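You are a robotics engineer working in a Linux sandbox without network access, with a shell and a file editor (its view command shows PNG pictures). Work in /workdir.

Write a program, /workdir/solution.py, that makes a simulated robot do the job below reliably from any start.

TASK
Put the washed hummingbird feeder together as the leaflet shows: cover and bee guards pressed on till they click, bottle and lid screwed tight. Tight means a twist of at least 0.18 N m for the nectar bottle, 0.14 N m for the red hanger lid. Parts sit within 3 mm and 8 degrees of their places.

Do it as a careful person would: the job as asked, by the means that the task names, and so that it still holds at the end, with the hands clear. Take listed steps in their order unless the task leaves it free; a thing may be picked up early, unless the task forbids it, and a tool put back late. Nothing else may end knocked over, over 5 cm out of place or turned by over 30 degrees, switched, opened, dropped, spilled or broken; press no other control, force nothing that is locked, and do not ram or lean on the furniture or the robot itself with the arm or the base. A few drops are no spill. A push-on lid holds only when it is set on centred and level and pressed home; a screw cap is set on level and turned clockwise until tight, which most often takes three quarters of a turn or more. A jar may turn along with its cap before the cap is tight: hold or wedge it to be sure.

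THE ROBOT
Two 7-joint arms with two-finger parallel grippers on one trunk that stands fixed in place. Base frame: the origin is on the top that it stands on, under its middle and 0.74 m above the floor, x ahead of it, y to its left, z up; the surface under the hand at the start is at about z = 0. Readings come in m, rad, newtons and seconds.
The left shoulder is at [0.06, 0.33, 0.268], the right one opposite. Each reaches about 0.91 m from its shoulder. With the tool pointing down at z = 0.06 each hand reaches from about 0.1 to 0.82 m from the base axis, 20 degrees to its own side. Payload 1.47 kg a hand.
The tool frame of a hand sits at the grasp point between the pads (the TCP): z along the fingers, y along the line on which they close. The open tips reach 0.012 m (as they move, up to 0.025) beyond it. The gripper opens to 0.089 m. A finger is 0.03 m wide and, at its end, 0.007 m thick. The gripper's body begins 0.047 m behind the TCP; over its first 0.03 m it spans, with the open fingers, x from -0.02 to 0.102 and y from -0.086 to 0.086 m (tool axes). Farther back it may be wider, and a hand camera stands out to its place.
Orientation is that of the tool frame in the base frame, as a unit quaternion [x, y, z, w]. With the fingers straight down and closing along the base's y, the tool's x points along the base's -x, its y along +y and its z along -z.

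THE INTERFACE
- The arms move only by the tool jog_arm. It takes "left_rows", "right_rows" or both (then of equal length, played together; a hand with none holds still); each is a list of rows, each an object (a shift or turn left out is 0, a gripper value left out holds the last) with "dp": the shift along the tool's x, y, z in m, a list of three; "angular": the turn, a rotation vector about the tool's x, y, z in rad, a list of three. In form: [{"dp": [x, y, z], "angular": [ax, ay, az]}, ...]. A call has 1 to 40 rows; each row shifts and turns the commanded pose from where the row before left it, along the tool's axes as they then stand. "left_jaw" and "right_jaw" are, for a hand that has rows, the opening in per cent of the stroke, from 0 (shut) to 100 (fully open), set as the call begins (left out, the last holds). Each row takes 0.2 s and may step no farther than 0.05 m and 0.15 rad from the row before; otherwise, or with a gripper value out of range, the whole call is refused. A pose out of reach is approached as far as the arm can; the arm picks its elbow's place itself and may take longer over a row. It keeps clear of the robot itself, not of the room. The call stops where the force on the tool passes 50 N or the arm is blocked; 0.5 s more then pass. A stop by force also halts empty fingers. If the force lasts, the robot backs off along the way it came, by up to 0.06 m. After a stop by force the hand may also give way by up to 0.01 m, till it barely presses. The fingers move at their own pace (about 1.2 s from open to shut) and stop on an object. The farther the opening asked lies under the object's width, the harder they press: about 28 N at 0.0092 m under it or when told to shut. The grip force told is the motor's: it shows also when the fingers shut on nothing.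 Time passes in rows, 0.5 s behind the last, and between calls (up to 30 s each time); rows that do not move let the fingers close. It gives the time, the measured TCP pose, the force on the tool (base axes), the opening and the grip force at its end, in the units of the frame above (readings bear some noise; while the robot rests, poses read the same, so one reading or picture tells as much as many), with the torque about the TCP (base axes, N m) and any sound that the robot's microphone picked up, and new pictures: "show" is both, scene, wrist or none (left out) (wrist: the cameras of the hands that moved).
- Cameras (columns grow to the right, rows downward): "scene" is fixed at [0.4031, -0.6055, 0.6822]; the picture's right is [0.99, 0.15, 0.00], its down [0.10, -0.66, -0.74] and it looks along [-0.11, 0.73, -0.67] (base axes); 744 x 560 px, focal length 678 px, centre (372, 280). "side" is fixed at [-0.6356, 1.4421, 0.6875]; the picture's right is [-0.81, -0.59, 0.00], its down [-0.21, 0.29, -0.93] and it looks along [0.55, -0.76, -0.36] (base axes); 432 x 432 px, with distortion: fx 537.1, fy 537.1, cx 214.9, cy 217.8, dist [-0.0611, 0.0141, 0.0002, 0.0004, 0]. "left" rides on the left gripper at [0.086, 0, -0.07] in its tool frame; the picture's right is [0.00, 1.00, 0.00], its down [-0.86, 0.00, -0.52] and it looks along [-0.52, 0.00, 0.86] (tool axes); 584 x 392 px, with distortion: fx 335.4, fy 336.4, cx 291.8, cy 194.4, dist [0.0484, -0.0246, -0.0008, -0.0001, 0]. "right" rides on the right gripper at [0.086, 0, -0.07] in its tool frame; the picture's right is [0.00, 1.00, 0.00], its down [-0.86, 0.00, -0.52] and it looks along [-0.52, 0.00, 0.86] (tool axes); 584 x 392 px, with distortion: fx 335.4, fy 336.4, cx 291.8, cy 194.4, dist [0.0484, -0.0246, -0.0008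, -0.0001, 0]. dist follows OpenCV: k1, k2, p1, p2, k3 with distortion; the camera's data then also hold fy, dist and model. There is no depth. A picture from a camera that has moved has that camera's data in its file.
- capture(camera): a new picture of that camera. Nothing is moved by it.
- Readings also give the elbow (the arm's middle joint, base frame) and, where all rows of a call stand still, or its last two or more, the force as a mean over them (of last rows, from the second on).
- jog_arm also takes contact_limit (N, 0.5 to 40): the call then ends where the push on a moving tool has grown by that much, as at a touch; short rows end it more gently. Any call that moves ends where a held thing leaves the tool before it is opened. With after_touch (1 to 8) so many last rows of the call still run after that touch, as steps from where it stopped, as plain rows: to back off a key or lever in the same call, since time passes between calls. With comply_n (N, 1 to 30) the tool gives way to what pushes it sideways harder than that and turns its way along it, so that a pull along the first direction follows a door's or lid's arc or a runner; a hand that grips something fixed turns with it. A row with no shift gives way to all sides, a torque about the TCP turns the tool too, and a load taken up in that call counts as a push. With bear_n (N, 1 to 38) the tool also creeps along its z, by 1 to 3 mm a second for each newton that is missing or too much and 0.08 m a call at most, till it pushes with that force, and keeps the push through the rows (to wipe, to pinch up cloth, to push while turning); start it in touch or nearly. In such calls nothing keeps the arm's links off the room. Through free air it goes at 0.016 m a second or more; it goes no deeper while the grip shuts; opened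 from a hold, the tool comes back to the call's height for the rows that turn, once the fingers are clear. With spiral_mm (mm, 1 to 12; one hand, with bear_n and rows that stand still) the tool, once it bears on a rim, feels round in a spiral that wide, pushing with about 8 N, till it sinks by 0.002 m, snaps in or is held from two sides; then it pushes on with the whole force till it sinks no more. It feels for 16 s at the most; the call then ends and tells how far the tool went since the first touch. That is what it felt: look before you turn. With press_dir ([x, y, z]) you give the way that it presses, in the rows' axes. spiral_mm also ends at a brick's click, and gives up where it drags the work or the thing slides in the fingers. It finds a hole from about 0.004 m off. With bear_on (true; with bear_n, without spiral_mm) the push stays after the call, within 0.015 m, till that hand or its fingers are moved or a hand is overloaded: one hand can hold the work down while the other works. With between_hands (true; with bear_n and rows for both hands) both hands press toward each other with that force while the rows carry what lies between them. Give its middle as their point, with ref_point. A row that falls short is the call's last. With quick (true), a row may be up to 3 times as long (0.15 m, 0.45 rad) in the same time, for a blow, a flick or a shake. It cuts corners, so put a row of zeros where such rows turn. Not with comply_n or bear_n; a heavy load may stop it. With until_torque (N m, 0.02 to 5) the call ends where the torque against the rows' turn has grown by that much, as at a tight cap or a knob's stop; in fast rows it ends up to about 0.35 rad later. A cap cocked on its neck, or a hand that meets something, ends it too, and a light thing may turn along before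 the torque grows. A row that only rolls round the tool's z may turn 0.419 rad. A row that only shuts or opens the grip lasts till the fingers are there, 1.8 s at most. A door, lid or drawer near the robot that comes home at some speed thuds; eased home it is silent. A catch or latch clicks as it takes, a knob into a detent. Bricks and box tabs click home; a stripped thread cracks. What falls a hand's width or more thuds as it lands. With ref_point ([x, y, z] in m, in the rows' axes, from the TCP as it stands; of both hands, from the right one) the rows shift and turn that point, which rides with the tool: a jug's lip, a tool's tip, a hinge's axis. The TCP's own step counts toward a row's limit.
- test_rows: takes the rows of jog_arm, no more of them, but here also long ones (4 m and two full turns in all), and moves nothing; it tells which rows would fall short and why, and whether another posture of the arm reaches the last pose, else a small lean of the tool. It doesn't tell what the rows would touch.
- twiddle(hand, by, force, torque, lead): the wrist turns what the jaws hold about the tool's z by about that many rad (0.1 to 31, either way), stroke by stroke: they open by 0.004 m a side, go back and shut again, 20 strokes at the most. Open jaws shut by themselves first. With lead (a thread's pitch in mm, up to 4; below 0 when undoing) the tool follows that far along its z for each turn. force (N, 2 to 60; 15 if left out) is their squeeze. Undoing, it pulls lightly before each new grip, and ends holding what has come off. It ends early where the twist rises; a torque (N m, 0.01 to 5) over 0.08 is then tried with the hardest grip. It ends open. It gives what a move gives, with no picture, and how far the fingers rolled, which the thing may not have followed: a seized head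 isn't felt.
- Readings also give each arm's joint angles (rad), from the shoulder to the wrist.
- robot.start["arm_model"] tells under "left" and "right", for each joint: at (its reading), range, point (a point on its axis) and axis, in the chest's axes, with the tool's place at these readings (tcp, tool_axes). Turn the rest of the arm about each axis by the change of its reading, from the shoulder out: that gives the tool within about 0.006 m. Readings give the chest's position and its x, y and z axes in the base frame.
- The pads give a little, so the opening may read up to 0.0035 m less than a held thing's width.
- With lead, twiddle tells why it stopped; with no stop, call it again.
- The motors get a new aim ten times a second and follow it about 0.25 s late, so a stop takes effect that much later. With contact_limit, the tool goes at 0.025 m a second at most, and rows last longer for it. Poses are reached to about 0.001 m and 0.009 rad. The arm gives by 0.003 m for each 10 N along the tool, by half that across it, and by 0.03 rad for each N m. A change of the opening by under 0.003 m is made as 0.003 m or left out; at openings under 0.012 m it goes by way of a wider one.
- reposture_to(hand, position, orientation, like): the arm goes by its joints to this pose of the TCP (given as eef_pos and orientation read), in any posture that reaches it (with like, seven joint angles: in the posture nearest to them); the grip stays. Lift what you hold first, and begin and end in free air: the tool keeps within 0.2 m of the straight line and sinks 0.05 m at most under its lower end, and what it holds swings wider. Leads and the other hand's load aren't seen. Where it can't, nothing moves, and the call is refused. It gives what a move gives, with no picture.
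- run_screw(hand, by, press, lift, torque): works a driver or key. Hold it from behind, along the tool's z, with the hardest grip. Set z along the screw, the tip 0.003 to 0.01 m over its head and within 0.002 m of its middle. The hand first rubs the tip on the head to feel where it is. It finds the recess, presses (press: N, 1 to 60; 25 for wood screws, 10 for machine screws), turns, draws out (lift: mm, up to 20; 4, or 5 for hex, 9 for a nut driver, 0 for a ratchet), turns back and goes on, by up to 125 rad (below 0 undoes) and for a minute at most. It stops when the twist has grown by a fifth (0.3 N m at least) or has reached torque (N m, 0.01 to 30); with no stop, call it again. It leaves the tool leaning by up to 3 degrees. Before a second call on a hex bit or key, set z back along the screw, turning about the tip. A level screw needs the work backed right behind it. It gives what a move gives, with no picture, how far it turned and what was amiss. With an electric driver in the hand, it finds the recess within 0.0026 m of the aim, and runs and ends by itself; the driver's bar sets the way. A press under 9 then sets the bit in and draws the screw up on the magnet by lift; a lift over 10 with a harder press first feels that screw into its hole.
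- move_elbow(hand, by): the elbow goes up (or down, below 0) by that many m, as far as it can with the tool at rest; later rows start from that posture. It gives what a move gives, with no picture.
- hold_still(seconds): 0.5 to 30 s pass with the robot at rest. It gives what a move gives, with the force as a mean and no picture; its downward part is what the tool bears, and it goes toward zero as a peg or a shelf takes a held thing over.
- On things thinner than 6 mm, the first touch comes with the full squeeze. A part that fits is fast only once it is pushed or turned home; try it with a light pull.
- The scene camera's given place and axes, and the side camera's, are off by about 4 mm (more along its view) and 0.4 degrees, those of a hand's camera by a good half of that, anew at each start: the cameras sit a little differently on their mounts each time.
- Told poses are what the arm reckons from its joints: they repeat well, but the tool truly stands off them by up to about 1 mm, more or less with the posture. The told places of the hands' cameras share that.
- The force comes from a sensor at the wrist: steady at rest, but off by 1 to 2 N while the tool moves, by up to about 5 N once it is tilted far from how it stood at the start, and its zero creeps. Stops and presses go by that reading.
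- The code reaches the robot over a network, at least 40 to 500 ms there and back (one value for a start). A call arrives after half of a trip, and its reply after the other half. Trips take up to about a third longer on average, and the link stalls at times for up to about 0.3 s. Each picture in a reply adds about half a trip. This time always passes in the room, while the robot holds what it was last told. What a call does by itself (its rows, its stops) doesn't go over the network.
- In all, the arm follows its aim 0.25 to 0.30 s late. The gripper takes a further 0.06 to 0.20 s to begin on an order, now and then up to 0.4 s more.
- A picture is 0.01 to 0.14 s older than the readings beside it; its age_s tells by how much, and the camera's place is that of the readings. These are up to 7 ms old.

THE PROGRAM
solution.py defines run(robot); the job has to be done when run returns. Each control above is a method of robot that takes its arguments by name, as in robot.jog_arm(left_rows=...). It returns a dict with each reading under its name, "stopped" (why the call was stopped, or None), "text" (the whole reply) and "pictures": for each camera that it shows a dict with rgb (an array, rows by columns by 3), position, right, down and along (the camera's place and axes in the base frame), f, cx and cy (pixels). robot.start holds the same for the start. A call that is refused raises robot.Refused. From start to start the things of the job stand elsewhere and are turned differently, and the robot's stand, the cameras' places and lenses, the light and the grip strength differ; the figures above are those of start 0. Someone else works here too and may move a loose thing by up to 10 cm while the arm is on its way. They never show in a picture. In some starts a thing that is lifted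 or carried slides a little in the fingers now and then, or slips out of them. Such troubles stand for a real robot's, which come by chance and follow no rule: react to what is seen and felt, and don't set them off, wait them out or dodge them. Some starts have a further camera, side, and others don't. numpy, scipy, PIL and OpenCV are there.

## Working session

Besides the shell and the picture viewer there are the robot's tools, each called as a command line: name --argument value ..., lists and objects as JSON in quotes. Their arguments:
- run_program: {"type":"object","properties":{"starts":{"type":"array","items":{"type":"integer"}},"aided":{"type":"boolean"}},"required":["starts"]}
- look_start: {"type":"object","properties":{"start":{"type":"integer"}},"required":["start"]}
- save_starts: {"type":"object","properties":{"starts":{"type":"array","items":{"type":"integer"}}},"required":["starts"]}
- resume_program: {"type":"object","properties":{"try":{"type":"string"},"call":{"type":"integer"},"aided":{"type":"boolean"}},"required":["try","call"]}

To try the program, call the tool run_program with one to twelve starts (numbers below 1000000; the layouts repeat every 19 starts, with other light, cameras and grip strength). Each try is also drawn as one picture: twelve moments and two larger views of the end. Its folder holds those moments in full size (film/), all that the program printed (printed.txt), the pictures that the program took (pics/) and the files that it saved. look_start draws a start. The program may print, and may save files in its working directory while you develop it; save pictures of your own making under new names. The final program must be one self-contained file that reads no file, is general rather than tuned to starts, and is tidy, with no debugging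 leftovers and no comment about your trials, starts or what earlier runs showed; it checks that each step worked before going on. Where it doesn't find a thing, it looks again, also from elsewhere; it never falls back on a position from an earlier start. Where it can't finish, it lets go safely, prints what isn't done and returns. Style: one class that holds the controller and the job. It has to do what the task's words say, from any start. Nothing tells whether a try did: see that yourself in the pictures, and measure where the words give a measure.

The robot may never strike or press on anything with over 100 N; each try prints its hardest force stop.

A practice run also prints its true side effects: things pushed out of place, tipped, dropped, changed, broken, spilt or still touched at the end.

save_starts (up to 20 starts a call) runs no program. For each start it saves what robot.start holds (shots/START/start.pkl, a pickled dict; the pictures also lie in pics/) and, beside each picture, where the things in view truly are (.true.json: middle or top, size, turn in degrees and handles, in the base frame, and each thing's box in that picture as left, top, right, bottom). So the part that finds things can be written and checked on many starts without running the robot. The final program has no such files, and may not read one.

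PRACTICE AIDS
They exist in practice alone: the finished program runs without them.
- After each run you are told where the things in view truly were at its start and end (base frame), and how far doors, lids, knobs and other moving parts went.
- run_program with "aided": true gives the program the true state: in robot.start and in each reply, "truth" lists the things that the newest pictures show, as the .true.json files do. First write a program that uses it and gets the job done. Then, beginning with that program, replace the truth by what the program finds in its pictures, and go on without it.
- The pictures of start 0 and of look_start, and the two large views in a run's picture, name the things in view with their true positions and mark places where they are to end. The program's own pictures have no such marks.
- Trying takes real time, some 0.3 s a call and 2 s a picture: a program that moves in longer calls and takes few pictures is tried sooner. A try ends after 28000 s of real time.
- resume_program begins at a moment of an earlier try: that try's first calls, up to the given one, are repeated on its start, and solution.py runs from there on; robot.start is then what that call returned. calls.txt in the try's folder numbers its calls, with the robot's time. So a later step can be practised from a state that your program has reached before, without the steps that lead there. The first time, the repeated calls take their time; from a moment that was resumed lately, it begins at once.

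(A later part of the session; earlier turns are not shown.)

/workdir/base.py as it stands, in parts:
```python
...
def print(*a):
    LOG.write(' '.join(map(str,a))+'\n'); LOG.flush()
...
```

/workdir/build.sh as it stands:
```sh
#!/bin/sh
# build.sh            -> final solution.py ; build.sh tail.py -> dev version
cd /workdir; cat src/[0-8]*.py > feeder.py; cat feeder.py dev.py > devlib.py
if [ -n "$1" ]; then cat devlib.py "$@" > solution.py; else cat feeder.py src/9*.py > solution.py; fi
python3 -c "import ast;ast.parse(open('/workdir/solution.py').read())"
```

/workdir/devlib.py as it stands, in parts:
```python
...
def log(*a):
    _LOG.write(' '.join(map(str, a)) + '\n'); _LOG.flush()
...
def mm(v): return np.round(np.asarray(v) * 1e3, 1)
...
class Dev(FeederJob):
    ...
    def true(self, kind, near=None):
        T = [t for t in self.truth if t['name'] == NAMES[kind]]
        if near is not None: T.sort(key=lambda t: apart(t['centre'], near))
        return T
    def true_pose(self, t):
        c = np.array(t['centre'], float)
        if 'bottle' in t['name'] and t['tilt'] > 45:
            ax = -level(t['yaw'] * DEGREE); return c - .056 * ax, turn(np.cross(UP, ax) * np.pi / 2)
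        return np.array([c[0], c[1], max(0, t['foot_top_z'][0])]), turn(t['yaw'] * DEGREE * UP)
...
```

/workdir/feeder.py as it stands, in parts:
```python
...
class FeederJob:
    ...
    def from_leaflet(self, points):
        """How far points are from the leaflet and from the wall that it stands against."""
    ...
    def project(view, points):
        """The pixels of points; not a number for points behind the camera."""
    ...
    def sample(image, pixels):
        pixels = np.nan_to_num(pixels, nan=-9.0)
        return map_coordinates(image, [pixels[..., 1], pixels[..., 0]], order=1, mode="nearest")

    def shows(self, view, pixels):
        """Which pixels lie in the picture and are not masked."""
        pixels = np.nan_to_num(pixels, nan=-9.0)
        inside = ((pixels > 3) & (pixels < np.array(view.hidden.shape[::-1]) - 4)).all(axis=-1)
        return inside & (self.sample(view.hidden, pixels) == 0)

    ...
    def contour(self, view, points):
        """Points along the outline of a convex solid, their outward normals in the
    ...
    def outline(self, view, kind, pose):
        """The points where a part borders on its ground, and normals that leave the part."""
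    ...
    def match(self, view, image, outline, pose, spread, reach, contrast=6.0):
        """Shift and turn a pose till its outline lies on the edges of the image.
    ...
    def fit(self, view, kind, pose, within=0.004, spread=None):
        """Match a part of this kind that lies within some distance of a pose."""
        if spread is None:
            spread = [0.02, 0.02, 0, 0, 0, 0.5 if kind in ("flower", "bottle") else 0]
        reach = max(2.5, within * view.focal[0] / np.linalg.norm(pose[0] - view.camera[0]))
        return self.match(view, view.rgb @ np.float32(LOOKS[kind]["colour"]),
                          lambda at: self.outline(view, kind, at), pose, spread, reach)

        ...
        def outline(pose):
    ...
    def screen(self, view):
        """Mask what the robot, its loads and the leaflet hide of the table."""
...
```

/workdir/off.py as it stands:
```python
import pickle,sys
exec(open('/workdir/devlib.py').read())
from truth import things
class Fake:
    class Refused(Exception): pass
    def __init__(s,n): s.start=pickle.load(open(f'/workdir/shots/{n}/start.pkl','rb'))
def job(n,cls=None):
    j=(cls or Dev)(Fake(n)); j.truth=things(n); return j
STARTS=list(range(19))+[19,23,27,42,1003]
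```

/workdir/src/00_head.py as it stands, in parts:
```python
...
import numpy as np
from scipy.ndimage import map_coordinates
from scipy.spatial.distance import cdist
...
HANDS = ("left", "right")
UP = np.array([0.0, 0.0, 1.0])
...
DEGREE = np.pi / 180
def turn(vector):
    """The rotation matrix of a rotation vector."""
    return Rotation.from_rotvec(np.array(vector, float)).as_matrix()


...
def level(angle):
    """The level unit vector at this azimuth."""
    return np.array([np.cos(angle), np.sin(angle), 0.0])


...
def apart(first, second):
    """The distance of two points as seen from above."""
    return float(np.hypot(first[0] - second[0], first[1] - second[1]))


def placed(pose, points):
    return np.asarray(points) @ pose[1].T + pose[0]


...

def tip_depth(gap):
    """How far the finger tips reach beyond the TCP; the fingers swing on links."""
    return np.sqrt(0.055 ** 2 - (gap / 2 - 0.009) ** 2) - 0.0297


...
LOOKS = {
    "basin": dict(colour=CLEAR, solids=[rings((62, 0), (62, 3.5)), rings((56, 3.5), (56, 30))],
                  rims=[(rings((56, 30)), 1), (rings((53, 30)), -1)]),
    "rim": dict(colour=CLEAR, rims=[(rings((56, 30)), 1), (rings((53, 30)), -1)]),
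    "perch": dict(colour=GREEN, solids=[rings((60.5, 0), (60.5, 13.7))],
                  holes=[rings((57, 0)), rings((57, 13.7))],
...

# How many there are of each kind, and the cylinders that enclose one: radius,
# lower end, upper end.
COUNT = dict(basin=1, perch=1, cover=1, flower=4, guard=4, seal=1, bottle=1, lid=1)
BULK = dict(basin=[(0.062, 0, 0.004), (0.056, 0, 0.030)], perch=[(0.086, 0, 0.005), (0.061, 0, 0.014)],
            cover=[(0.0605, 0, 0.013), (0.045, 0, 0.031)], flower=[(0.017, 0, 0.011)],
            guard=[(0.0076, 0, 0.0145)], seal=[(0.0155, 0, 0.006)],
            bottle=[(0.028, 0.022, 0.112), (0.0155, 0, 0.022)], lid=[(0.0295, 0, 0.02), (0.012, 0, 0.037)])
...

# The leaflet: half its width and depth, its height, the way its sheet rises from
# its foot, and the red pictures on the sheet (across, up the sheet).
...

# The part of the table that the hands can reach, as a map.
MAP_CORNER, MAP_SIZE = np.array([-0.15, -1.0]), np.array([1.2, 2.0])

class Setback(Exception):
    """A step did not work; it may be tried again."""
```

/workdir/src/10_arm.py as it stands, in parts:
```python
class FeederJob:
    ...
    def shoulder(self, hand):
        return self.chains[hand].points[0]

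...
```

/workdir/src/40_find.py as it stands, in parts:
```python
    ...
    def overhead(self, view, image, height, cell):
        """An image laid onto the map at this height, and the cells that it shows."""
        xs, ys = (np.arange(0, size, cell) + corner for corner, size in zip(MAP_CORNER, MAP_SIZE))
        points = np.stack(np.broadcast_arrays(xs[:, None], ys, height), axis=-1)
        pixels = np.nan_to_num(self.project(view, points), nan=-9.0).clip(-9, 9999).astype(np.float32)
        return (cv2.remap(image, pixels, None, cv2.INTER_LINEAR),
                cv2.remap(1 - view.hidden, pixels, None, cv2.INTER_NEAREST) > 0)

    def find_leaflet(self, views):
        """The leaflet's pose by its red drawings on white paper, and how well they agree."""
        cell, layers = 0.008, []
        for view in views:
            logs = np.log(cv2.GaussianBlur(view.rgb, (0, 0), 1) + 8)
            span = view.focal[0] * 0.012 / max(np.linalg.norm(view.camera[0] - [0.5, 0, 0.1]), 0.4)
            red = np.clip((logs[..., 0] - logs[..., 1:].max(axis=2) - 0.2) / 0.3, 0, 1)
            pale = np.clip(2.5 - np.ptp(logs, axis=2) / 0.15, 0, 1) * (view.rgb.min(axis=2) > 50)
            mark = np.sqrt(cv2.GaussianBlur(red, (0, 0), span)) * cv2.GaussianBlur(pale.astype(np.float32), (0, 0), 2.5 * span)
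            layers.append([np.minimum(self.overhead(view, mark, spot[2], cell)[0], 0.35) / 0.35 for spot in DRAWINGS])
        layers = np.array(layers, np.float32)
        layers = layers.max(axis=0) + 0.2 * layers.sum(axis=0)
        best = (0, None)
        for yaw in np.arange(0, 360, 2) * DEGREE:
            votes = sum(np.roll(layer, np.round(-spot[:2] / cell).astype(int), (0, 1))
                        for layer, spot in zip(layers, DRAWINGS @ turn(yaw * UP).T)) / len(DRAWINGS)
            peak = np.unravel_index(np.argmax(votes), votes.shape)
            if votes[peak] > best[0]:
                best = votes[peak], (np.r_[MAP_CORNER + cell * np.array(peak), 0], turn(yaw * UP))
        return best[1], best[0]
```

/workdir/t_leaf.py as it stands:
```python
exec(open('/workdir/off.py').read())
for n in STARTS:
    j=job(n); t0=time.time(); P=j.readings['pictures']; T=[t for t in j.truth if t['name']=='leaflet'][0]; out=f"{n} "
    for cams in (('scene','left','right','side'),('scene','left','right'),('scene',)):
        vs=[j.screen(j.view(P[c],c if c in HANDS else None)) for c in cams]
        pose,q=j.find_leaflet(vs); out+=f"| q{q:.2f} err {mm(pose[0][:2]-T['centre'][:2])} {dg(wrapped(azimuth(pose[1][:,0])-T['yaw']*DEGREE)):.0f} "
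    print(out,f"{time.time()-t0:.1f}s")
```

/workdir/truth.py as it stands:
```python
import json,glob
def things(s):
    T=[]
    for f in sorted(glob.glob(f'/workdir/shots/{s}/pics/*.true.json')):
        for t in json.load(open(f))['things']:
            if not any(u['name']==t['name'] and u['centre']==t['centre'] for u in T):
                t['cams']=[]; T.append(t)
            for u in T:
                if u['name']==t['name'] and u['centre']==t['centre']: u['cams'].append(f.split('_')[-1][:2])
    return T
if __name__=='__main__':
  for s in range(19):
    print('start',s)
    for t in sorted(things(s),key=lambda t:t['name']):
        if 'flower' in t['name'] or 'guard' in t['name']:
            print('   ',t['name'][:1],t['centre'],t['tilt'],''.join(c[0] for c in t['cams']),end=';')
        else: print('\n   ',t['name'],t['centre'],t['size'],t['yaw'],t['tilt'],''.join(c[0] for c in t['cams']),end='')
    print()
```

View /workdir/pics/out.png

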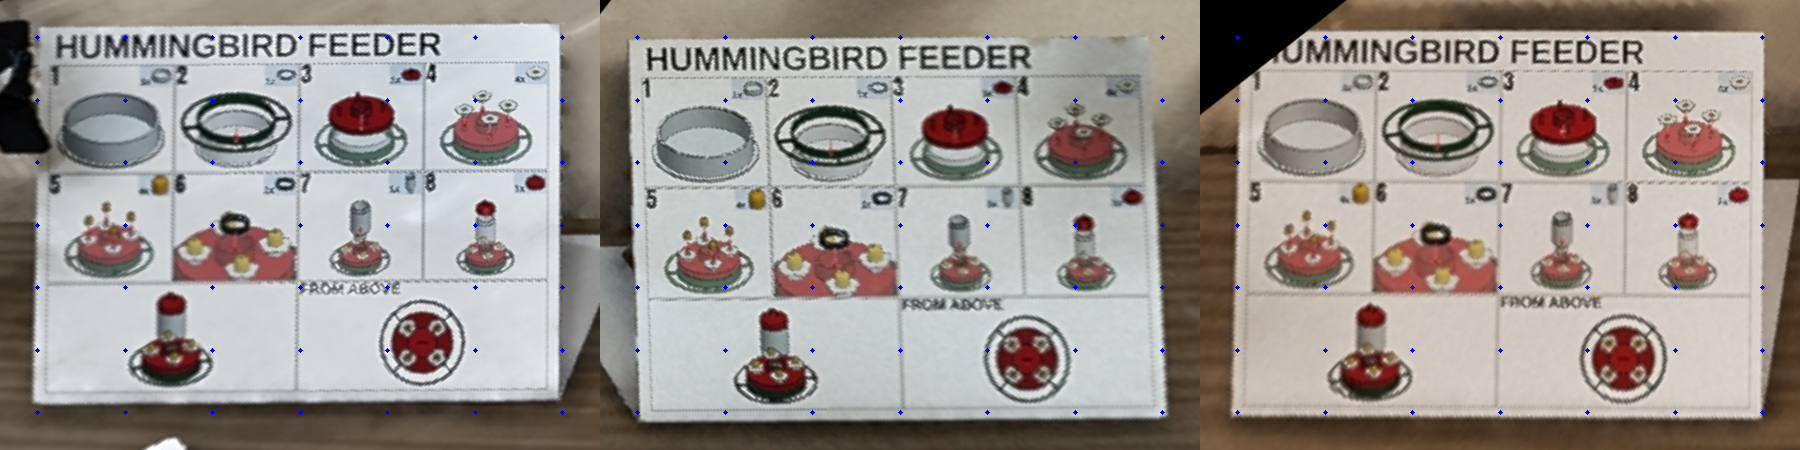

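```bash
cd /workdir && python3 - <<'E'
s=open('/workdir/src/00_head.py').read()
old=s[s.index("# The leaflet: half its width"):s.index("# The part of the table")]
new='''# The leaflet: half its width and depth, its height, and the way its sheet rises
# from its foot; then red and blank spots on the sheet (across, up; millimetres).
LEAFLET = np.array([0.21, 0.0965, 0.265])
SHEET = np.array([0, np.cos(62 * DEGREE), np.sin(62 * DEGREE)])
RED_SPOTS = ((50, 233), (150, 218), (-150, 130), (-75, 115), (-25, 113), (50, 120), (150, 120),
             (150, 157), (-101, 84), (-101, 35), (101, 48))
BLANK_SPOTS = ((-175, 30), (-175, 75), (-35, 30), (-35, 75), (30, 30), (175, 30), (175, 75),
               (10, 150), (100, 150), (175, 285))

'''
s=s.replace(old,new)
s=s.replace('''def tip_depth(gap):''','''def on_sheet(spots):
    """Spots of the leaflet's sheet, in millimetres, as points of the leaflet."""
    return 1e-3 * np.array(spots) @ np.array([(1, 0, 0), SHEET]) - [0, LEAFLET[1], 0]


def tip_depth(gap):''')
open('/workdir/src/00_head.py','w').write(s)
s=open('/workdir/src/40_find.py').read()
s=s[:s.index("    def find_leaflet")]+'''    def find_leaflet(self, views):
        """The leaflet's pose by its red drawings on white paper, and the votes for it."""
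        cell, spots = 0.008, on_sheet(RED_SPOTS + BLANK_SPOTS)
        layers = [0] * len(spots)
        for view in views:
            rgb = cv2.GaussianBlur(view.rgb, (0, 0), 1)
            logs = np.log(rgb + 8)
            span = view.focal[0] * 0.01 / max(np.linalg.norm(view.camera[0] - [0.5, 0, 0.1]), 0.4)
            red = cv2.GaussianBlur(np.clip((logs[..., 0] - logs[..., 1:].max(axis=2) - 0.2) / 0.3, 0, 1), (0, 0), span)
            blue = logs[..., 2] - np.median(logs[..., 2])
            pale = np.clip(2.5 - np.ptp(logs, axis=2) / 0.15, 0, 1) * np.clip(blue / 0.4 + 0.5, 0, 1)
            drawn = np.minimum(np.sqrt(red) * cv2.GaussianBlur(pale, (0, 0), 3 * span) / 0.35, 1)
            for index, spot in enumerate(spots):
                image, bias = (drawn, 0.3) if index < len(RED_SPOTS) else (pale * (1 - red) ** 2, 0.8)
                laid, shown = self.overhead(view, image, spot[2], cell)
                layers[index] = layers[index] + (laid - bias) * shown
        most, pose = -np.inf, None
        for yaw in np.arange(0, 360, 2) * DEGREE:
            votes = sum(np.roll(layer, np.round(-spot[:2] / cell).astype(int), (0, 1))
                        for layer, spot in zip(layers, spots @ turn(yaw * UP).T))
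            peak = np.unravel_index(np.argmax(votes), votes.shape)
            if votes[peak] > most:
                most, pose = votes[peak], (np.r_[MAP_CORNER + cell * np.array(peak), 0], turn(yaw * UP))
        sheet = on_sheet(list(product(np.linspace(-210, 210, 9), np.linspace(0, 300, 7))))
        for view in views:
            found = self.match(view, view.rgb[..., 2], lambda at: self.contour(view, placed(at, sheet))[:2],
                               pose, [0.004, 0.004, 0, 0, 0, 0.04], 9, contrast=12)
            if found.quality * found.seen > 0.2:
                pose = found.pose
        return pose, most
'''
open('/workdir/src/40_find.py','w').write(s)
E
./build.sh xb.py; sed -i "s/(('scene','left','right','side'),('scene','left','right'),('scene',))/(('side','scene','left','right'),('scene','left','right'),('scene',),('left','right'))/" t_leaf.py; python3 t_leaf.py
```

```text
0 | q23.10 err [ 5.9 -0.2] 0 | q18.21 err [ 5.9 -0.2] 0 | q8.58 err [6.6 4.6] -0 | q9.87 err [ 5.9 -0.2] 0  1.5s
1 | q28.52 err [1.1 1. ] 0 | q19.76 err [1.1 1. ] 0 | q6.37 err [-3. -4.] 3 | q13.50 err [1.1 1. ] 0  1.4s
2 | q24.24 err [0.3 1.6] 0 | q17.64 err [0.3 1.6] 0 | q8.85 err [-0.8  2.5] -0 | q8.92 err [0.2 1.6] 0  1.4s
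3 | q20.91 err [ 5.2 -3. ] 0 | q14.33 err [ 5.2 -3. ] 0 | q6.78 err [13.8  1.7] 0 | q7.68 err [ 5.4 -3.3] -0  1.4s
4 | q25.22 err [-3.7  0.4] 0 | q16.71 err [-3.6  0.3] 0 | q8.94 err [-3.6  0.3] 0 | q7.84 err [-2. -2.] 0  1.4s
5 | q25.20 err [-0.9 -1.1] -0 | q16.70 err [-1.  -1.3] -0 | q9.66 err [4.3 1.9] 1 | q7.43 err [-0.8 -0.9] -1  1.4s
6 | q22.29 err [-7.5 10.6] 0 | q15.43 err [-7.5 10.5] 1 | q9.65 err [-7.5 10.7] 0 | q6.14 err [-7. -6.] 2  1.4s
7 | q21.29 err [ 2.2 -0.3] 0 | q17.19 err [ 2.3 -0.6] 0 | q9.50 err [ -3.3 -14.3] -2 | q8.21 err [-23.  -8.] -2  1.4s
8 | q26.18 err [ 6.2 -2.3] -0 | q17.50 err [ 6.2 -2.3] -0 | q5.94 err [4.2 4. ] -2 | q12.12 err [ 6.2 -2.3] -0  1.3s
9 | q24.94 err [-5.   0.1] 0 | q15.75 err [-5.  -0.4] 0 | q9.19 err [-5.5 -4.9] 1 | q7.13 err [-8. 10.] 4  1.4s
10 | q24.58 err [ 3.  -0.7] 0 | q17.31 err [ 3.  -0.7] 0 | q8.02 err [-5.2  8.7] 0 | q9.29 err [ 3.  -0.7] 0  1.4s
11 | q23.58 err [2.7 2.1] 0 | q14.97 err [2.7 2.1] 0 | q5.62 err [  13. -180.] -103 | q10.79 err [2.7 2.1] 0  1.4s
12 | q18.24 err [-2.1  1.6] 0 | q13.82 err [-2.1  1.6] 0 | q5.87 err [ 8.7 10.6] -0 | q9.24 err [-2.1  1.6] 0  1.4s
13 | q22.81 err [9.  0.4] -0 | q15.13 err [9.  0.4] -0 | q9.43 err [ 6.4 -0.7] -0 | q5.74 err [-0.9  1.2] -0  1.4s
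14 | q20.71 err [-3.3 -4.4] -1 | q11.45 err [-3.4 -4.5] -1 | q5.86 err [186. -11.] -125 | q6.62 err [18.  5.] -3  1.4s
15 | q22.56 err [-3.7 -3.1] 0 | q14.78 err [-4.  -3.1] 0 | q9.21 err [9.6 5.8] 0 | q6.69 err [-6.3 -3.1] -0  1.5s
16 | q26.19 err [ 0.8 -0.8] 0 | q17.15 err [ 0.8 -0.8] 0 | q9.48 err [ 6.3 -0.8] 0 | q8.02 err [ 0.8 -0.8] 0  1.4s
17 | q20.59 err [-5.5  3. ] 1 | q14.15 err [-5.6  2.8] 1 | q8.35 err [-5.6  2.8] 1 | q6.45 err [-75. -46.] -147  1.5s
18 | q23.16 err [-1.2  0.7] -0 | q16.17 err [-1.2  0.7] -0 | q8.34 err [ 16.1 -20.4] -2 | q8.99 err [-1.2  0.7] -0  1.4s
19 | q25.52 err [ 4.  -2.3] -0 | q17.87 err [ 4.  -2.3] -0 | q8.75 err [13.8  3.8] -0 | q9.70 err [ 3.9 -2.3] -0  1.4s
23 | q22.41 err [3.5 5.4] 0 | q14.25 err [3.7 5.4] -0 | q8.78 err [3.6 5.4] -0 | q5.91 err [14. -2.] 0  1.4s
27 | q24.37 err [ 2.5 -2.8] -0 | q17.62 err [  1.7 -20.9] -0 | q6.01 err [ -2.5 -22.5] -0 | q11.97 err [ 2.5 -2.6] -0  1.5s
42 | q22.66 err [0.5 1.8] -0 | q14.13 err [0.5 1.7] -0 | q8.12 err [ 2.8 -8.8] -0 | q6.75 err [0.4 1.8] -0  1.4s
1003 | q23.52 err [-2.3  1.4] 0 | q14.65 err [-2.4  1.4] 0 | q9.36 err [ 1.6 -2.1] 1 | q5.44 err [-2.9  1.6] 0  1.4s
```

```bash
cd /workdir && cat > t_sig.py <<'E'
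exec(open('/workdir/off.py').read())
from collections import defaultdict
D=defaultdict(list)
for n in STARTS:
    j=job(n); P=j.readings['pictures']; T=[t for t in j.truth if t['name']=='leaflet'][0]; j.leaflet=(np.r_[T['centre'][:2],0],turn(T['yaw']*DEGREE*UP))
    for c in ('scene','left','right'):
        v=j.screen(j.view(P[c],c if c in HANDS else None)); L=np.log(v.rgb+8)
        for k in COUNT:
            for t in j.true(k):
                pose=j.true_pose(t)
                if not j.shows(v,j.project(v,np.array(t['centre']))): continue
                if k=='bottle': starts=[(np.array(t['centre'])+.056*level(a),turn(np.cross(UP,-level(a))*np.pi/2)) for a in np.arange(0,360,30)*DEGREE]
                elif k=='flower': starts=[(pose[0],turn(a*DEGREE*UP)) for a in(0,24,48)]
                else: starts=[pose]
                m=max((j.fit(v,k,p,.008) for p in starts),key=lambda m:m.quality)
                if m.seen<.6: continue
                pts,nr=j.outline(v,k,m.pose); px=j.project(v,pts); ok=j.shows(v,px); px=px[ok]; nr=nr[ok]
                sc=v.focal[0]/np.linalg.norm(pose[0]-v.camera[0]); d=sc*(.0015 if k in('perch','basin') else .0028)
                ins=np.array([np.median(j.sample(L[...,i],px-d*nr)) for i in range(3)]); outs=np.array([np.median(j.sample(L[...,i],px+(d+2)*nr)) for i in range(3)])
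                D[k,c=='scene'].append(np.r_[m.quality,m.contrast,ins-outs,np.exp(ins)-8,1e3*apart(m.pose[0],pose[0]),n])
for k in sorted(D):
    a=np.array(D[k]); print(k,len(a))
    for p in (0,5,50,95,100): print('   ',p,np.round(np.percentile(a[:,:-1],p,axis=0),2))
E
python3 t_sig.py
```

```text
Traceback (most recent call last):
  File "/workdir/t_sig.py", line 11, in <module>
    if not j.shows(v,j.project(v,np.array(t['centre']))): continue
           ~~~~~~~^^^^^^^^^^^^^^^^^^^^^^^^^^^^^^^^^^^^^^
  File "<string>", line 430, in shows
  File "<string>", line 424, in sample
RuntimeError: input and output rank must be > 0
```

```bash
cd /workdir && sed -i "s/np.array(t\['centre'\]))): continue/np.array([t['centre']]))).all(): continue/" t_sig.py && python3 t_sig.py
```

```text
('basin', False) 24
    0 [ 0.32  4.79  0.01  0.09  0.12 98.49 97.14 90.56  0.73]
    5 [  0.45   6.92   0.07   0.11   0.13 109.09 115.45 114.56   1.12]
    50 [  0.76  14.56   0.13   0.22   0.36 127.99 131.97 132.8    2.97]
    95 [  0.92  19.7    0.32   0.54   0.78 171.37 169.32 176.45   5.37]
    100 [  0.95  20.09   0.37   0.63   0.88 176.28 190.65 199.75   8.49]
('basin', True) 20
    0 [ 0.58  9.3  -0.01  0.02 -0.02 84.92 84.64 82.97  0.68]
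    5 [ 0.66  9.39  0.02  0.07  0.11 93.85 93.26 93.54  1.47]
    50 [  0.88  17.92   0.18   0.3    0.48 129.22 134.07 141.39   7.21]
    95 [  0.97  23.35   0.36   0.56   0.78 153.62 169.48 184.68  12.65]
    100 [  0.99  25.3    0.46   0.69   0.92 171.23 186.33 191.99  13.55]
('bottle', False) 27
    0 [ 0.58  7.6  -0.22 -0.04  0.1  84.97 80.29 73.57  2.06]
    5 [  0.69  10.25  -0.12   0.04   0.16  94.2  103.07  98.46   2.43]
    50 [  0.95  18.13   0.16   0.41   0.65 114.14 121.72 131.19  20.48]
    95 [  1.    29.3    0.46   0.76   1.12 152.35 168.38 175.02  33.6 ]
    100 [  1.    36.14   0.48   0.8    1.16 156.23 172.25 200.21  35.01]
('bottle', True) 20
    0 [ 0.58 12.33 -0.21 -0.    0.15 64.44 65.79 66.19  6.83]
    5 [ 0.71 12.33 -0.15  0.02  0.2  85.79 87.7  82.82  8.06]
    50 [  0.97  23.44   0.15   0.43   0.66 112.39 119.57 128.02  22.05]
    95 [  1.    31.15   0.39   0.7    1.08 128.16 146.87 163.14  33.4 ]
    100 [  1.    31.25   0.5    0.79   1.13 142.58 157.45 163.71  36.55]
('cover', False) 13
    0 [ 0.5  13.39 -0.   -1.38 -1.21 89.59  8.45  5.51  0.51]
    5 [ 0.52 17.61  0.07 -1.37 -1.19 91.92 10.79  9.34  0.99]
    50 [  0.9   26.56   0.4   -0.89  -0.78 147.59  20.43  18.14   2.89]
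    95 [  0.98  38.9    0.76  -0.08   0.07 211.29  77.11  80.25  11.66]
    100 [  0.99  39.86   0.88  -0.05   0.11 228.91 128.51 134.01  16.08]
('cover', True) 22
    0 [ 0.52 13.61 -0.15 -1.62 -1.5  49.52  2.61  1.74  1.42]
    5 [ 0.52 17.45  0.37 -1.14 -1.1  78.36  8.84  8.88  1.9 ]
    50 [  0.94  37.36   0.61  -0.9   -0.78 145.82  19.61  15.46   8.71]
    95 [  1.    48.18   0.79  -0.37  -0.3  179.33  42.48  39.31  13.43]
    100 [  1.    48.78   0.92  -0.23  -0.16 184.82  42.87  39.44  14.38]
('flower', False) 97
    0 [  1.    51.88   0.5    0.66   0.71 178.47 180.13 183.16   0.26]
    5 [  1.    59.95   0.68   0.83   1.03 206.99 203.11 199.51   0.7 ]
    50 [  1.    82.18   0.94   1.13   1.37 239.4  239.68 239.99   2.32]
    95 [  1.   110.57   1.23   1.4    1.69 255.   254.8  254.37   4.62]
    100 [  1.   118.4    1.29   1.52   1.81 255.   255.   255.     6.97]
('flower', True) 82
    0 [ 0.23  1.12 -0.08 -0.08 -0.09 64.24 56.67 44.58  0.29]
    5 [  0.97  70.48   0.6    0.6    0.54 208.16 197.03 191.9    1.99]
    50 [  1.   102.97   1.02   1.19   1.42 236.35 238.01 236.07   7.67]
    95 [  1.   142.28   1.24   1.45   1.77 253.9  253.83 254.48  13.96]
    100 [  1.   148.67   1.34   1.6    1.86 255.   255.   254.96  15.29]
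('guard', False) 108
    0 [ 0.6  11.98 -0.03 -0.2  -1.45 92.65 64.67  9.68  0.18]
    5 [  0.75  18.11   0.26   0.17  -1.07 125.12  89.04  11.08   0.5 ]
    50 [  1.    30.26   0.62   0.65  -0.53 181.1  148.31  30.14   2.54]
    95 [  1.    37.94   0.97   1.01   0.04 231.73 202.93  56.27   6.  ]
    100 [  1.    41.6    1.07   1.11   0.25 251.1  229.03  73.96   7.49]
('guard', True) 89
    0 [ 0.25  0.54 -0.32 -0.65 -1.76 58.8  46.76  2.54  0.23]
    5 [ 0.57 19.07  0.13 -0.01 -1.5  91.68 64.2   6.89  0.7 ]
    50 [  1.    34.58   0.72   0.77  -0.2  188.5  156.25  38.99   7.15]
    95 [  1.    47.35   1.06   1.11   0.51 233.48 211.49  87.56  12.5 ]
    100 [  1.    48.5    1.11   1.18   0.83 237.96 227.64  96.97  17.07]
('lid', False) 18
    0 [ 0.72 14.86 -0.04 -1.44 -1.5  89.26  9.61  6.88  0.48]
    5 [ 0.76 17.45  0.16 -1.21 -1.2  97.51 10.5   7.63  0.54]
    50 [  0.99  26.61   0.52  -0.95  -0.87 134.35  19.45  15.52   2.65]
    95 [  1.    37.65   0.69  -0.62  -0.55 188.65  27.4   22.87   5.74]
    100 [  1.    44.09   0.76  -0.61  -0.5  207.07  33.17  28.11   5.93]
('lid', True) 21
    0 [ 0.39 15.27  0.05 -1.54 -1.38 58.95  3.81  2.81  2.42]
    5 [ 0.56 16.54  0.39 -1.33 -1.13 66.59  3.91  3.66  2.45]
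    50 [  0.96  31.29   0.62  -0.9   -0.8  121.12  14.06  11.13   6.75]
    95 [  1.    44.34   0.85  -0.34  -0.04 194.2   61.64  53.98  11.52]
    100 [  1.    47.68   0.89   0.2    0.27 207.55 103.17  92.14  15.27]
('perch', False) 5
    0 [ 0.54 12.72 -0.43  0.05 -0.13 40.93 74.13 38.7   1.17]
    5 [ 0.58 13.16 -0.43  0.06 -0.12 43.37 77.29 42.51  1.34]
    50 [ 0.79 15.53 -0.37  0.18 -0.05 53.75 92.56 64.65  2.76]
    95 [  0.93  22.85  -0.12   0.63   0.41  62.26 115.76  69.29   9.13]
    100 [  0.95  23.74  -0.09   0.67   0.44  62.79 117.67  70.18  10.26]
('perch', True) 12
    0 [ 0.43  6.42 -1.27 -0.8  -1.12 26.58 43.24 22.68  2.24]
    5 [ 0.51  7.37 -0.88 -0.51 -0.71 28.21 44.96 24.02  2.29]
    50 [ 0.89 14.12 -0.36  0.24  0.01 40.09 67.11 41.88  5.6 ]
    95 [ 0.97 20.43 -0.2   0.44  0.2  48.71 80.9  51.23 11.58]
    100 [ 0.99 20.63 -0.17  0.5   0.23 54.26 82.69 52.59 14.77]
('seal', False) 13
    0 [ 0.71 13.26 -1.45 -1.34 -1.15  6.8   4.76  4.87  0.36]
    5 [ 0.72 13.39 -1.41 -1.31 -1.12  8.32  5.96  5.04  0.37]
    50 [ 0.84 18.77 -1.22 -1.16 -0.92 25.52 19.27 17.77  3.15]
    95 [ 0.95 29.79 -0.99 -0.8  -0.43 30.55 28.7  30.52  6.82]
    100 [ 0.95 33.78 -0.92 -0.73 -0.39 32.36 32.   32.57  8.59]
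('seal', True) 24
    0 [ 0.62 10.62 -1.47 -1.37 -1.25  5.81  4.68  2.56  1.33]
    5 [ 0.76 11.9  -1.41 -1.28 -1.03  6.42  4.85  4.02  1.73]
    50 [ 0.95 24.68 -1.03 -0.9  -0.65 13.95 12.82 12.    7.4 ]
    95 [ 1.   37.42 -0.65 -0.54 -0.42 28.96 30.25 32.67 12.04]
    100 [ 1.   45.5  -0.57 -0.38 -0.15 34.4  33.23 37.96 14.4 ]
```

```bash
cd /workdir && python3 - <<'E'
s=open('/workdir/src/00_head.py').read()
s=s.replace('''# How many there are of each kind, and''','''# How each kind stands out on a map of the table: the radii between which it shows its
# colour and between which the table does, its height there, and the least excess.
BLOBS = dict(
    cover=((0.022, 0.055), (0.068, 0.082), 0.013, 0.5), lid=((0, 0.025), (0.038, 0.052), 0.015, 0.5),
    perch=((0.056, 0.062), (0.03, 0.05), 0.008, 0.13), bottle=((0, 0.026), (0.06, 0.075), 0.028, 0.2),
    basin=((0, 0.055), (0.068, 0.085), 0.015, 0.08), flower=((0.005, 0.014), (0.022, 0.032), 0.01, 0.4),
    guard=((0, 0.006), (0.014, 0.022), 0.008, 0.4), seal=((0.01, 0.015), (0.02, 0.027), 0.004, 0.35))

# How many there are of each kind, and''')
s=s.replace('''def tip_depth(gap):''','''def lying(middle, yaw):
    """The pose of the bottle on its side, with its neck toward yaw."""
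    return np.r_[middle[:2], 0.028] + 0.065 * level(yaw), turn(np.cross(level(yaw), UP) * np.pi / 2)


def middle(part):
    return placed(part.pose, [0, 0, 0.065 if part.kind == "bottle" else 0.005])


def tip_depth(gap):''')
s=s.replace('''class Setback(Exception):''','''class Setback(Exception):''')
open('/workdir/src/00_head.py','w').write(s)
s=open('/workdir/src/40_find.py').read()
a=s.index("        sheet = on_sheet(list(product"); 
s=s[:a]+'''        return pose, most

    def refine_leaflet(self, view):
        sheet = on_sheet(list(product(np.linspace(-210, 210, 9), np.linspace(0, 300, 7))))
        found = self.match(view, view.rgb[..., 2], lambda at: self.contour(view, placed(at, sheet))[:2],
                           self.leaflet, [0.004, 0.004, 0, 0, 0, 0.04], 9, contrast=12)
        if found.quality * found.seen > 0.2:
            self.leaflet = found.pose

    def blobs(self, view):
        """Kinds and places of whatever has the colour and size of a part, with its excess of colour."""
        cell, plane = 0.0025, 0.012
        laid, shown = self.overhead(view, np.log(cv2.GaussianBlur(view.rgb, (0, 0), 0.8) + 8), plane, cell)
        shown = shown.astype(np.float32)
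        radii = np.hypot(*np.mgrid[-35:36, -35:36]) * cell
        for kind, (inner, outer, height, least) in BLOBS.items():
            tint, means, sure = laid @ np.float32(LOOKS[kind]["colour"]) * shown, [], shown > 0
            for low, high in (inner, outer):
                ring = np.float32((radii >= low) & (radii <= high))
                cover = cv2.filter2D(shown, -1, ring / ring.sum(), borderType=cv2.BORDER_CONSTANT)
                total = cv2.filter2D(tint, -1, ring / ring.sum(), borderType=cv2.BORDER_CONSTANT)
                means.append(total / np.maximum(cover, 0.1))
                sure &= cover > 0.5
            excess = (means[0] - means[1]) * sure
            peaks = np.argwhere((excess > least) & (excess == maximum_filter(excess, int(2 * outer[1] / cell))))
            spots = np.c_[MAP_CORNER + cell * peaks, np.full(len(peaks), plane)]
            spots += (spots - view.camera[0]) * (plane - height) / (view.camera[0][2] - plane)
            reach = cdist(spots[:, :2], [self.shoulder(hand)[:2] for hand in HANDS]).min(axis=1)
            strengths = excess[tuple(peaks.T)] / least * (reach < 0.95) * (self.from_leaflet(spots) > -0.02)
            for index in np.argsort(-strengths)[:COUNT[kind] + 4]:
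                if strengths[index] > 0:
                    yield kind, spots[index] * [1, 1, 0], strengths[index]

    def fit_unturned(self, view, kind, spot):
        """Match a part near a spot, however it is turned."""
        if kind == "bottle":
            poses = [lying(spot, yaw) for yaw in np.arange(0, 360, 30) * DEGREE]
        else:
            poses = [(spot, turn(yaw * DEGREE * UP)) for yaw in ((0, 24, 48) if kind == "flower" else (0,))]
        within = 0.003 + 0.1 * BULK[kind][0][0] + 0.004 * (kind == "bottle")
        return max((self.fit(view, kind, pose, within) for pose in poses), key=lambda found: found.quality)
'''
open('/workdir/src/40_find.py','w').write(s)
s=open('/workdir/src/00_head.py').read()
s=s.replace("import map_coordinates","import map_coordinates, maximum_filter")
open('/workdir/src/00_head.py','w').write(s)
E
./build.sh xb.py; cat > t_det.py <<'E'
exec(open('/workdir/off.py').read())
from collections import defaultdict
TP=defaultdict(list);FP=defaultdict(list);FN=defaultdict(list); tt=0; nv=0
for n in STARTS:
    j=job(n); P=j.readings['pictures']; T=[t for t in j.truth if t['name']=='leaflet'][0]; j.leaflet=(np.r_[T['centre'][:2],0],turn(T['yaw']*DEGREE*UP))
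    for c in ('scene','left','right','side'):
        t0=time.time(); v=j.screen(j.view(P[c],c if c in HANDS else None)); got=[]; nv+=1
        for k,spot,st in j.blobs(v):
            m=j.fit_unturned(v,k,spot); mid=middle(SimpleNamespace(kind=k,pose=m.pose)); t=j.true(k,mid)[0]; e=apart(t['centre'],mid)
            row=(round(float(st),1),round(float(m.quality),2),round(float(m.seen),2),round(float(m.contrast)),n,c[:2],*mm(mid[:2]).astype(int).tolist())
            if e<(.045 if k=='bottle' else .025 if c!='side' else .05): TP[k].append(row); got.append(t)
            else: FP[k].append(row)
        tt+=time.time()-t0
        for k in COUNT:
            for t in j.true(k):
                if t not in got and j.shows(v,j.project(v,np.array([t['centre']]))).all(): FN[k].append(f'{n}{c[:2]}')
print(tt/nv)
for k in COUNT:
    print('==',k,len(TP[k]),'FP',len(FP[k]),'FN',FN[k])
    print('  low q',sorted(TP[k],key=lambda r:r[1])[:7]); print('  low st',sorted(TP[k])[:4]); print('  FP',sorted(FP[k],key=lambda r:-r[1])[:8])
E
python3 t_det.py
```

```text
1.2851878876487415
== basin 66 FP 397 FN ['2si', '5le', '7sc', '7si', '10ri', '10si', '11si', '14si', '17si', '18si', '23le', '27si']
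  low q [(5.6, 0.04, 0.52, 1, 3, 'ri', 446, 269), (4.0, 0.12, 0.38, 1, 19, 'ri', 339, 207), (8.7, 0.13, 0.51, 1, 10, 'le', 354, 245), (9.0, 0.39, 1.0, 4, 13, 'si', 518, 27), (6.7, 0.42, 0.86, 8, 1003, 'le', 553, -17), (3.6, 0.55, 1.0, 9, 6, 'si', 435, -31), (3.1, 0.57, 0.76, 7, 42, 'le', 598, -1)]
  low st [(3.1, 0.57, 0.76, 7, 42, 'le', 598, -1), (3.5, 0.72, 1.0, 11, 19, 'sc', 345, 233), (3.6, 0.55, 1.0, 9, 6, 'si', 435, -31), (3.6, 0.67, 0.68, 9, 0, 'sc', 341, 228)]
  FP [(2.5, 0.7, 0.65, 17, 1003, 'ri', 795, 55), (5.9, 0.43, 0.34, 7, 16, 'si', 232, -875), (5.9, 0.36, 1.0, 6, 27, 'si', 344, 200), (4.3, 0.33, 0.74, 10, 7, 'sc', 194, 97), (6.1, 0.31, 0.56, 4, 16, 'sc', 100, 555), (7.4, 0.3, 1.0, 18, 16, 'si', 425, -144), (6.3, 0.3, 1.0, 4, 23, 'si', 743, -267), (3.9, 0.3, 0.94, 12, 23, 'si', -16, -171)]
== perch 41 FP 198 FN ['2si', '3si', '10si', '17si']
  low q [(1.5, 0.01, 0.84, 2, 6, 'si', 176, -122), (1.2, 0.02, 0.86, 3, 13, 'si', 194, -120), (2.1, 0.15, 0.48, 1, 19, 'le', 320, 463), (1.5, 0.18, 0.42, 1, 1, 'le', 301, 488), (2.7, 0.2, 1.0, 4, 18, 'si', 511, 376), (2.8, 0.27, 1.0, 5, 4, 'si', 291, -172), (3.4, 0.42, 0.88, 6, 7, 'sc', 222, 145)]
  low st [(1.2, 0.02, 0.86, 3, 13, 'si', 194, -120), (1.5, 0.01, 0.84, 2, 6, 'si', 176, -122), (1.5, 0.18, 0.42, 1, 1, 'le', 301, 488), (2.1, 0.15, 0.48, 1, 19, 'le', 320, 463)]
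  FP [(6.1, 0.23, 0.61, 1, 12, 'si', 279, 98), (4.1, 0.21, 0.86, 1, 16, 'si', 196, 155), (6.1, 0.2, 1.0, 1, 5, 'si', 402, -118), (6.2, 0.18, 0.79, 2, 1, 'si', 205, 88), (6.2, 0.18, 1.0, 1, 1003, 'si', 360, 231), (2.1, 0.17, 0.42, 1, 9, 'le', 279, -69), (2.9, 0.17, 0.81, 2, 16, 'si', 187, 107), (1.4, 0.16, 1.0, 1, 1, 'si', 440, -1015)]
== cover 60 FP 37 FN ['9le', '17si', '18si']
  low q [(1.4, 0.4, 1.0, 15, 7, 'si', 479, -220), (2.7, 0.48, 0.71, 19, 19, 'sc', 178, -165), (3.3, 0.5, 0.68, 20, 7, 'le', 469, -255), (1.8, 0.52, 1.0, 17, 0, 'sc', 174, -167), (3.6, 0.54, 1.0, 23, 13, 'sc', 638, 4), (3.3, 0.54, 1.0, 30, 42, 'ri', 835, -115), (3.2, 0.55, 1.0, 40, 9, 'ri', 506, -149)]
  low st [(1.3, 0.82, 0.81, 12, 10, 'si', 196, 122), (1.4, 0.4, 1.0, 15, 7, 'si', 479, -220), (1.5, 0.68, 0.94, 16, 16, 'si', 199, 143), (1.8, 0.52, 1.0, 17, 0, 'sc', 174, -167)]
  FP [(2.1, 0.38, 0.51, 3, 23, 'ri', 846, 112), (1.4, 0.27, 0.55, 1, 12, 'si', 223, -204), (1.2, 0.24, 0.65, 12, 0, 'si', 542, 4), (1.1, 0.21, 0.8, 5, 15, 'si', 278, 35), (1.5, 0.21, 0.64, 1, 16, 'sc', 481, 68), (1.2, 0.2, 0.91, 1, 1, 'si', 238, -228), (1.2, 0.2, 0.61, 1, 2, 'si', 154, -122), (1.1, 0.2, 0.91, 1, 16, 'si', 505, 120)]
== flower 270 FP 354 FN ['0si', '2si', '2si', '2si', '2si', '3si', '7sc', '7si', '10si', '10si', '17sc', '17si', '17si', '17si', '17si', '18si', '19sc']
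  low q [(2.2, 0.78, 1.0, 87, 7, 'sc', 228, -216), (1.4, 0.92, 1.0, 72, 7, 'si', 478, 162), (2.2, 0.97, 1.0, 88, 5, 'si', 561, -121), (2.9, 0.97, 1.0, 69, 10, 'si', 519, 54), (2.8, 0.97, 1.0, 73, 18, 'ri', 537, 86), (2.9, 1.0, 1.0, 96, 0, 'sc', 550, 148), (2.8, 1.0, 1.0, 99, 0, 'sc', 415, 100)]
  low st [(1.2, 1.0, 0.36, 68, 15, 'ri', 666, 40), (1.4, 0.92, 1.0, 72, 7, 'si', 478, 162), (1.4, 1.0, 1.0, 71, 17, 'sc', 539, 287), (1.5, 1.0, 0.29, 67, 1, 'ri', 475, 329)]
  FP [(1.8, 1.0, 0.46, 61, 7, 'si', -15, -243), (2.2, 1.0, 0.37, 37, 16, 'si', 730, -376), (2.2, 0.97, 1.0, 21, 18, 'si', 495, 337), (2.2, 0.95, 1.0, 32, 13, 'si', 218, -147), (1.3, 0.95, 0.5, 21, 42, 'si', -87, -60), (1.6, 0.91, 0.58, 13, 4, 'si', -104, 325), (3.0, 0.89, 0.26, 63, 7, 'sc', 155, 180), (1.2, 0.89, 0.49, 21, 12, 'si', 450, -95)]
== guard 286 FP 7 FN ['0si', '4sc', '5si', '15si', '16sc', '16si', '1003si']
  low q [(4.4, 0.0, 0.0, 0, 3, 'ri', 572, 348), (3.5, 0.0, 0.0, 0, 17, 'ri', 444, 58), (1.1, 0.0, 0.0, 0, 18, 'sc', 89, -251), (1.7, 0.45, 1.0, 35, 10, 'sc', 547, 213), (1.0, 0.45, 1.0, 12, 13, 'le', 846, 117), (2.1, 0.5, 1.0, 6, 18, 'si', 466, -75), (2.3, 0.55, 1.0, 16, 17, 'si', 339, 11)]
  low st [(1.0, 0.45, 1.0, 12, 13, 'le', 846, 117), (1.0, 0.95, 1.0, 24, 16, 'si', 424, 132), (1.1, 0.0, 0.0, 0, 18, 'sc', 89, -251), (1.1, 0.95, 1.0, 19, 19, 'si', 479, 63)]
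  FP [(1.2, 0.55, 1.0, 19, 1, 'si', 363, -1013), (1.6, 0.55, 1.0, 14, 11, 'si', 297, -1033), (1.1, 0.45, 1.0, 5, 17, 'si', 180, -150), (1.2, 0.3, 1.0, 11, 5, 'si', 343, -1029), (1.0, 0.25, 1.0, 3, 17, 'si', 252, -349), (1.2, 0.15, 1.0, 2, 9, 'le', 508, -134), (1.0, 0.0, 1.0, 2, 10, 'si', 208, 163)]
== seal 62 FP 326 FN []
  low q [(1.1, 0.15, 0.8, 3, 4, 'ri', 671, 118), (3.5, 0.57, 1.0, 11, 18, 'sc', 341, -150), (4.2, 0.59, 1.0, 17, 17, 'si', 393, -393), (4.6, 0.61, 1.0, 18, 18, 'si', 337, -131), (2.5, 0.67, 1.0, 57, 1003, 'si', 130, -66), (3.9, 0.73, 1.0, 14, 17, 'ri', 394, -395), (2.8, 0.74, 0.72, 27, 12, 'sc', 89, -36)]
  low st [(1.1, 0.15, 0.8, 3, 4, 'ri', 671, 118), (1.9, 0.85, 0.29, 9, 11, 'le', 381, -160), (2.2, 1.0, 1.0, 35, 15, 'si', 129, -73), (2.4, 0.9, 1.0, 41, 5, 'si', 236, -186)]
  FP [(2.2, 0.9, 1.0, 90, 7, 'si', 256, 223), (1.9, 0.9, 1.0, 30, 16, 'si', 707, -404), (2.3, 0.85, 1.0, 77, 2, 'si', 180, 601), (1.5, 0.74, 0.47, 17, 10, 'sc', 334, 439), (2.1, 0.74, 0.79, 13, 12, 'si', 116, 568), (2.1, 0.73, 1.0, 62, 6, 'si', 100, -102), (1.6, 0.71, 0.44, 17, 14, 'si', 137, -37), (2.4, 0.67, 0.55, 26, 2, 'si', 143, 507)]
== bottle 68 FP 378 FN ['1si', '2si', '7si', '16si', '23ri']
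  low q [(3.2, 0.19, 0.4, 1, 7, 'ri', 444, -56), (2.5, 0.25, 1.0, 2, 23, 'si', 794, -240), (3.4, 0.3, 1.0, 4, 4, 'si', 778, -247), (3.6, 0.32, 1.0, 2, 13, 'ri', 581, -216), (4.3, 0.34, 1.0, 3, 14, 'le', 569, 96), (3.1, 0.39, 1.0, 7, 6, 'si', 665, -66), (3.6, 0.45, 1.0, 13, 11, 'si', 227, -159)]
  low st [(1.9, 0.65, 0.68, 8, 6, 'le', 614, -62), (2.1, 0.65, 1.0, 31, 42, 'si', 775, -280), (2.1, 0.79, 0.7, 13, 9, 'le', 672, -210), (2.2, 0.9, 1.0, 12, 42, 'ri', 785, -285)]
  FP [(3.9, 0.69, 0.44, 15, 16, 'si', 222, -837), (3.2, 0.65, 0.59, 18, 0, 'si', 517, 89), (3.0, 0.59, 0.72, 15, 13, 'si', 209, -119), (4.1, 0.58, 0.46, 31, 3, 'sc', 688, -184), (3.2, 0.56, 1.0, 18, 4, 'si', 632, -24), (2.4, 0.55, 1.0, 11, 1, 'si', 364, 232), (3.6, 0.55, 1.0, 16, 5, 'si', 353, 85), (3.8, 0.52, 0.69, 20, 7, 'si', -7, -1009)]
== lid 69 FP 87 FN []
  low q [(2.2, 0.21, 1.0, 5, 17, 'si', 275, -340), (2.3, 0.5, 1.0, 9, 13, 'si', 684, -182), (2.7, 0.55, 1.0, 10, 3, 'si', 358, -135), (2.4, 0.56, 1.0, 11, 6, 'si', 617, -247), (2.4, 0.6, 1.0, 24, 5, 'si', 442, -217), (2.8, 0.69, 1.0, 15, 23, 'le', 856, 79), (2.4, 0.7, 1.0, 9, 7, 'si', 316, -389)]
  low st [(1.6, 1.0, 0.28, 37, 1003, 'ri', 277, 69), (2.2, 0.21, 1.0, 5, 17, 'si', 275, -340), (2.2, 1.0, 0.35, 30, 4, 'ri', 870, 80), (2.2, 1.0, 0.53, 39, 18, 'sc', 474, -363)]
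  FP [(1.4, 0.6, 1.0, 25, 15, 'si', 334, 202), (1.5, 0.6, 1.0, 36, 1003, 'si', 341, 258), (1.0, 0.57, 0.48, 14, 0, 'sc', 298, 480), (1.7, 0.55, 1.0, 16, 5, 'si', 374, -92), (1.4, 0.52, 1.0, 16, 6, 'si', 677, 132), (1.4, 0.5, 1.0, 19, 11, 'si', 244, -70), (1.1, 0.5, 1.0, 7, 16, 'si', 191, 149), (1.5, 0.5, 1.0, 12, 1003, 'si', 382, 238)]
```

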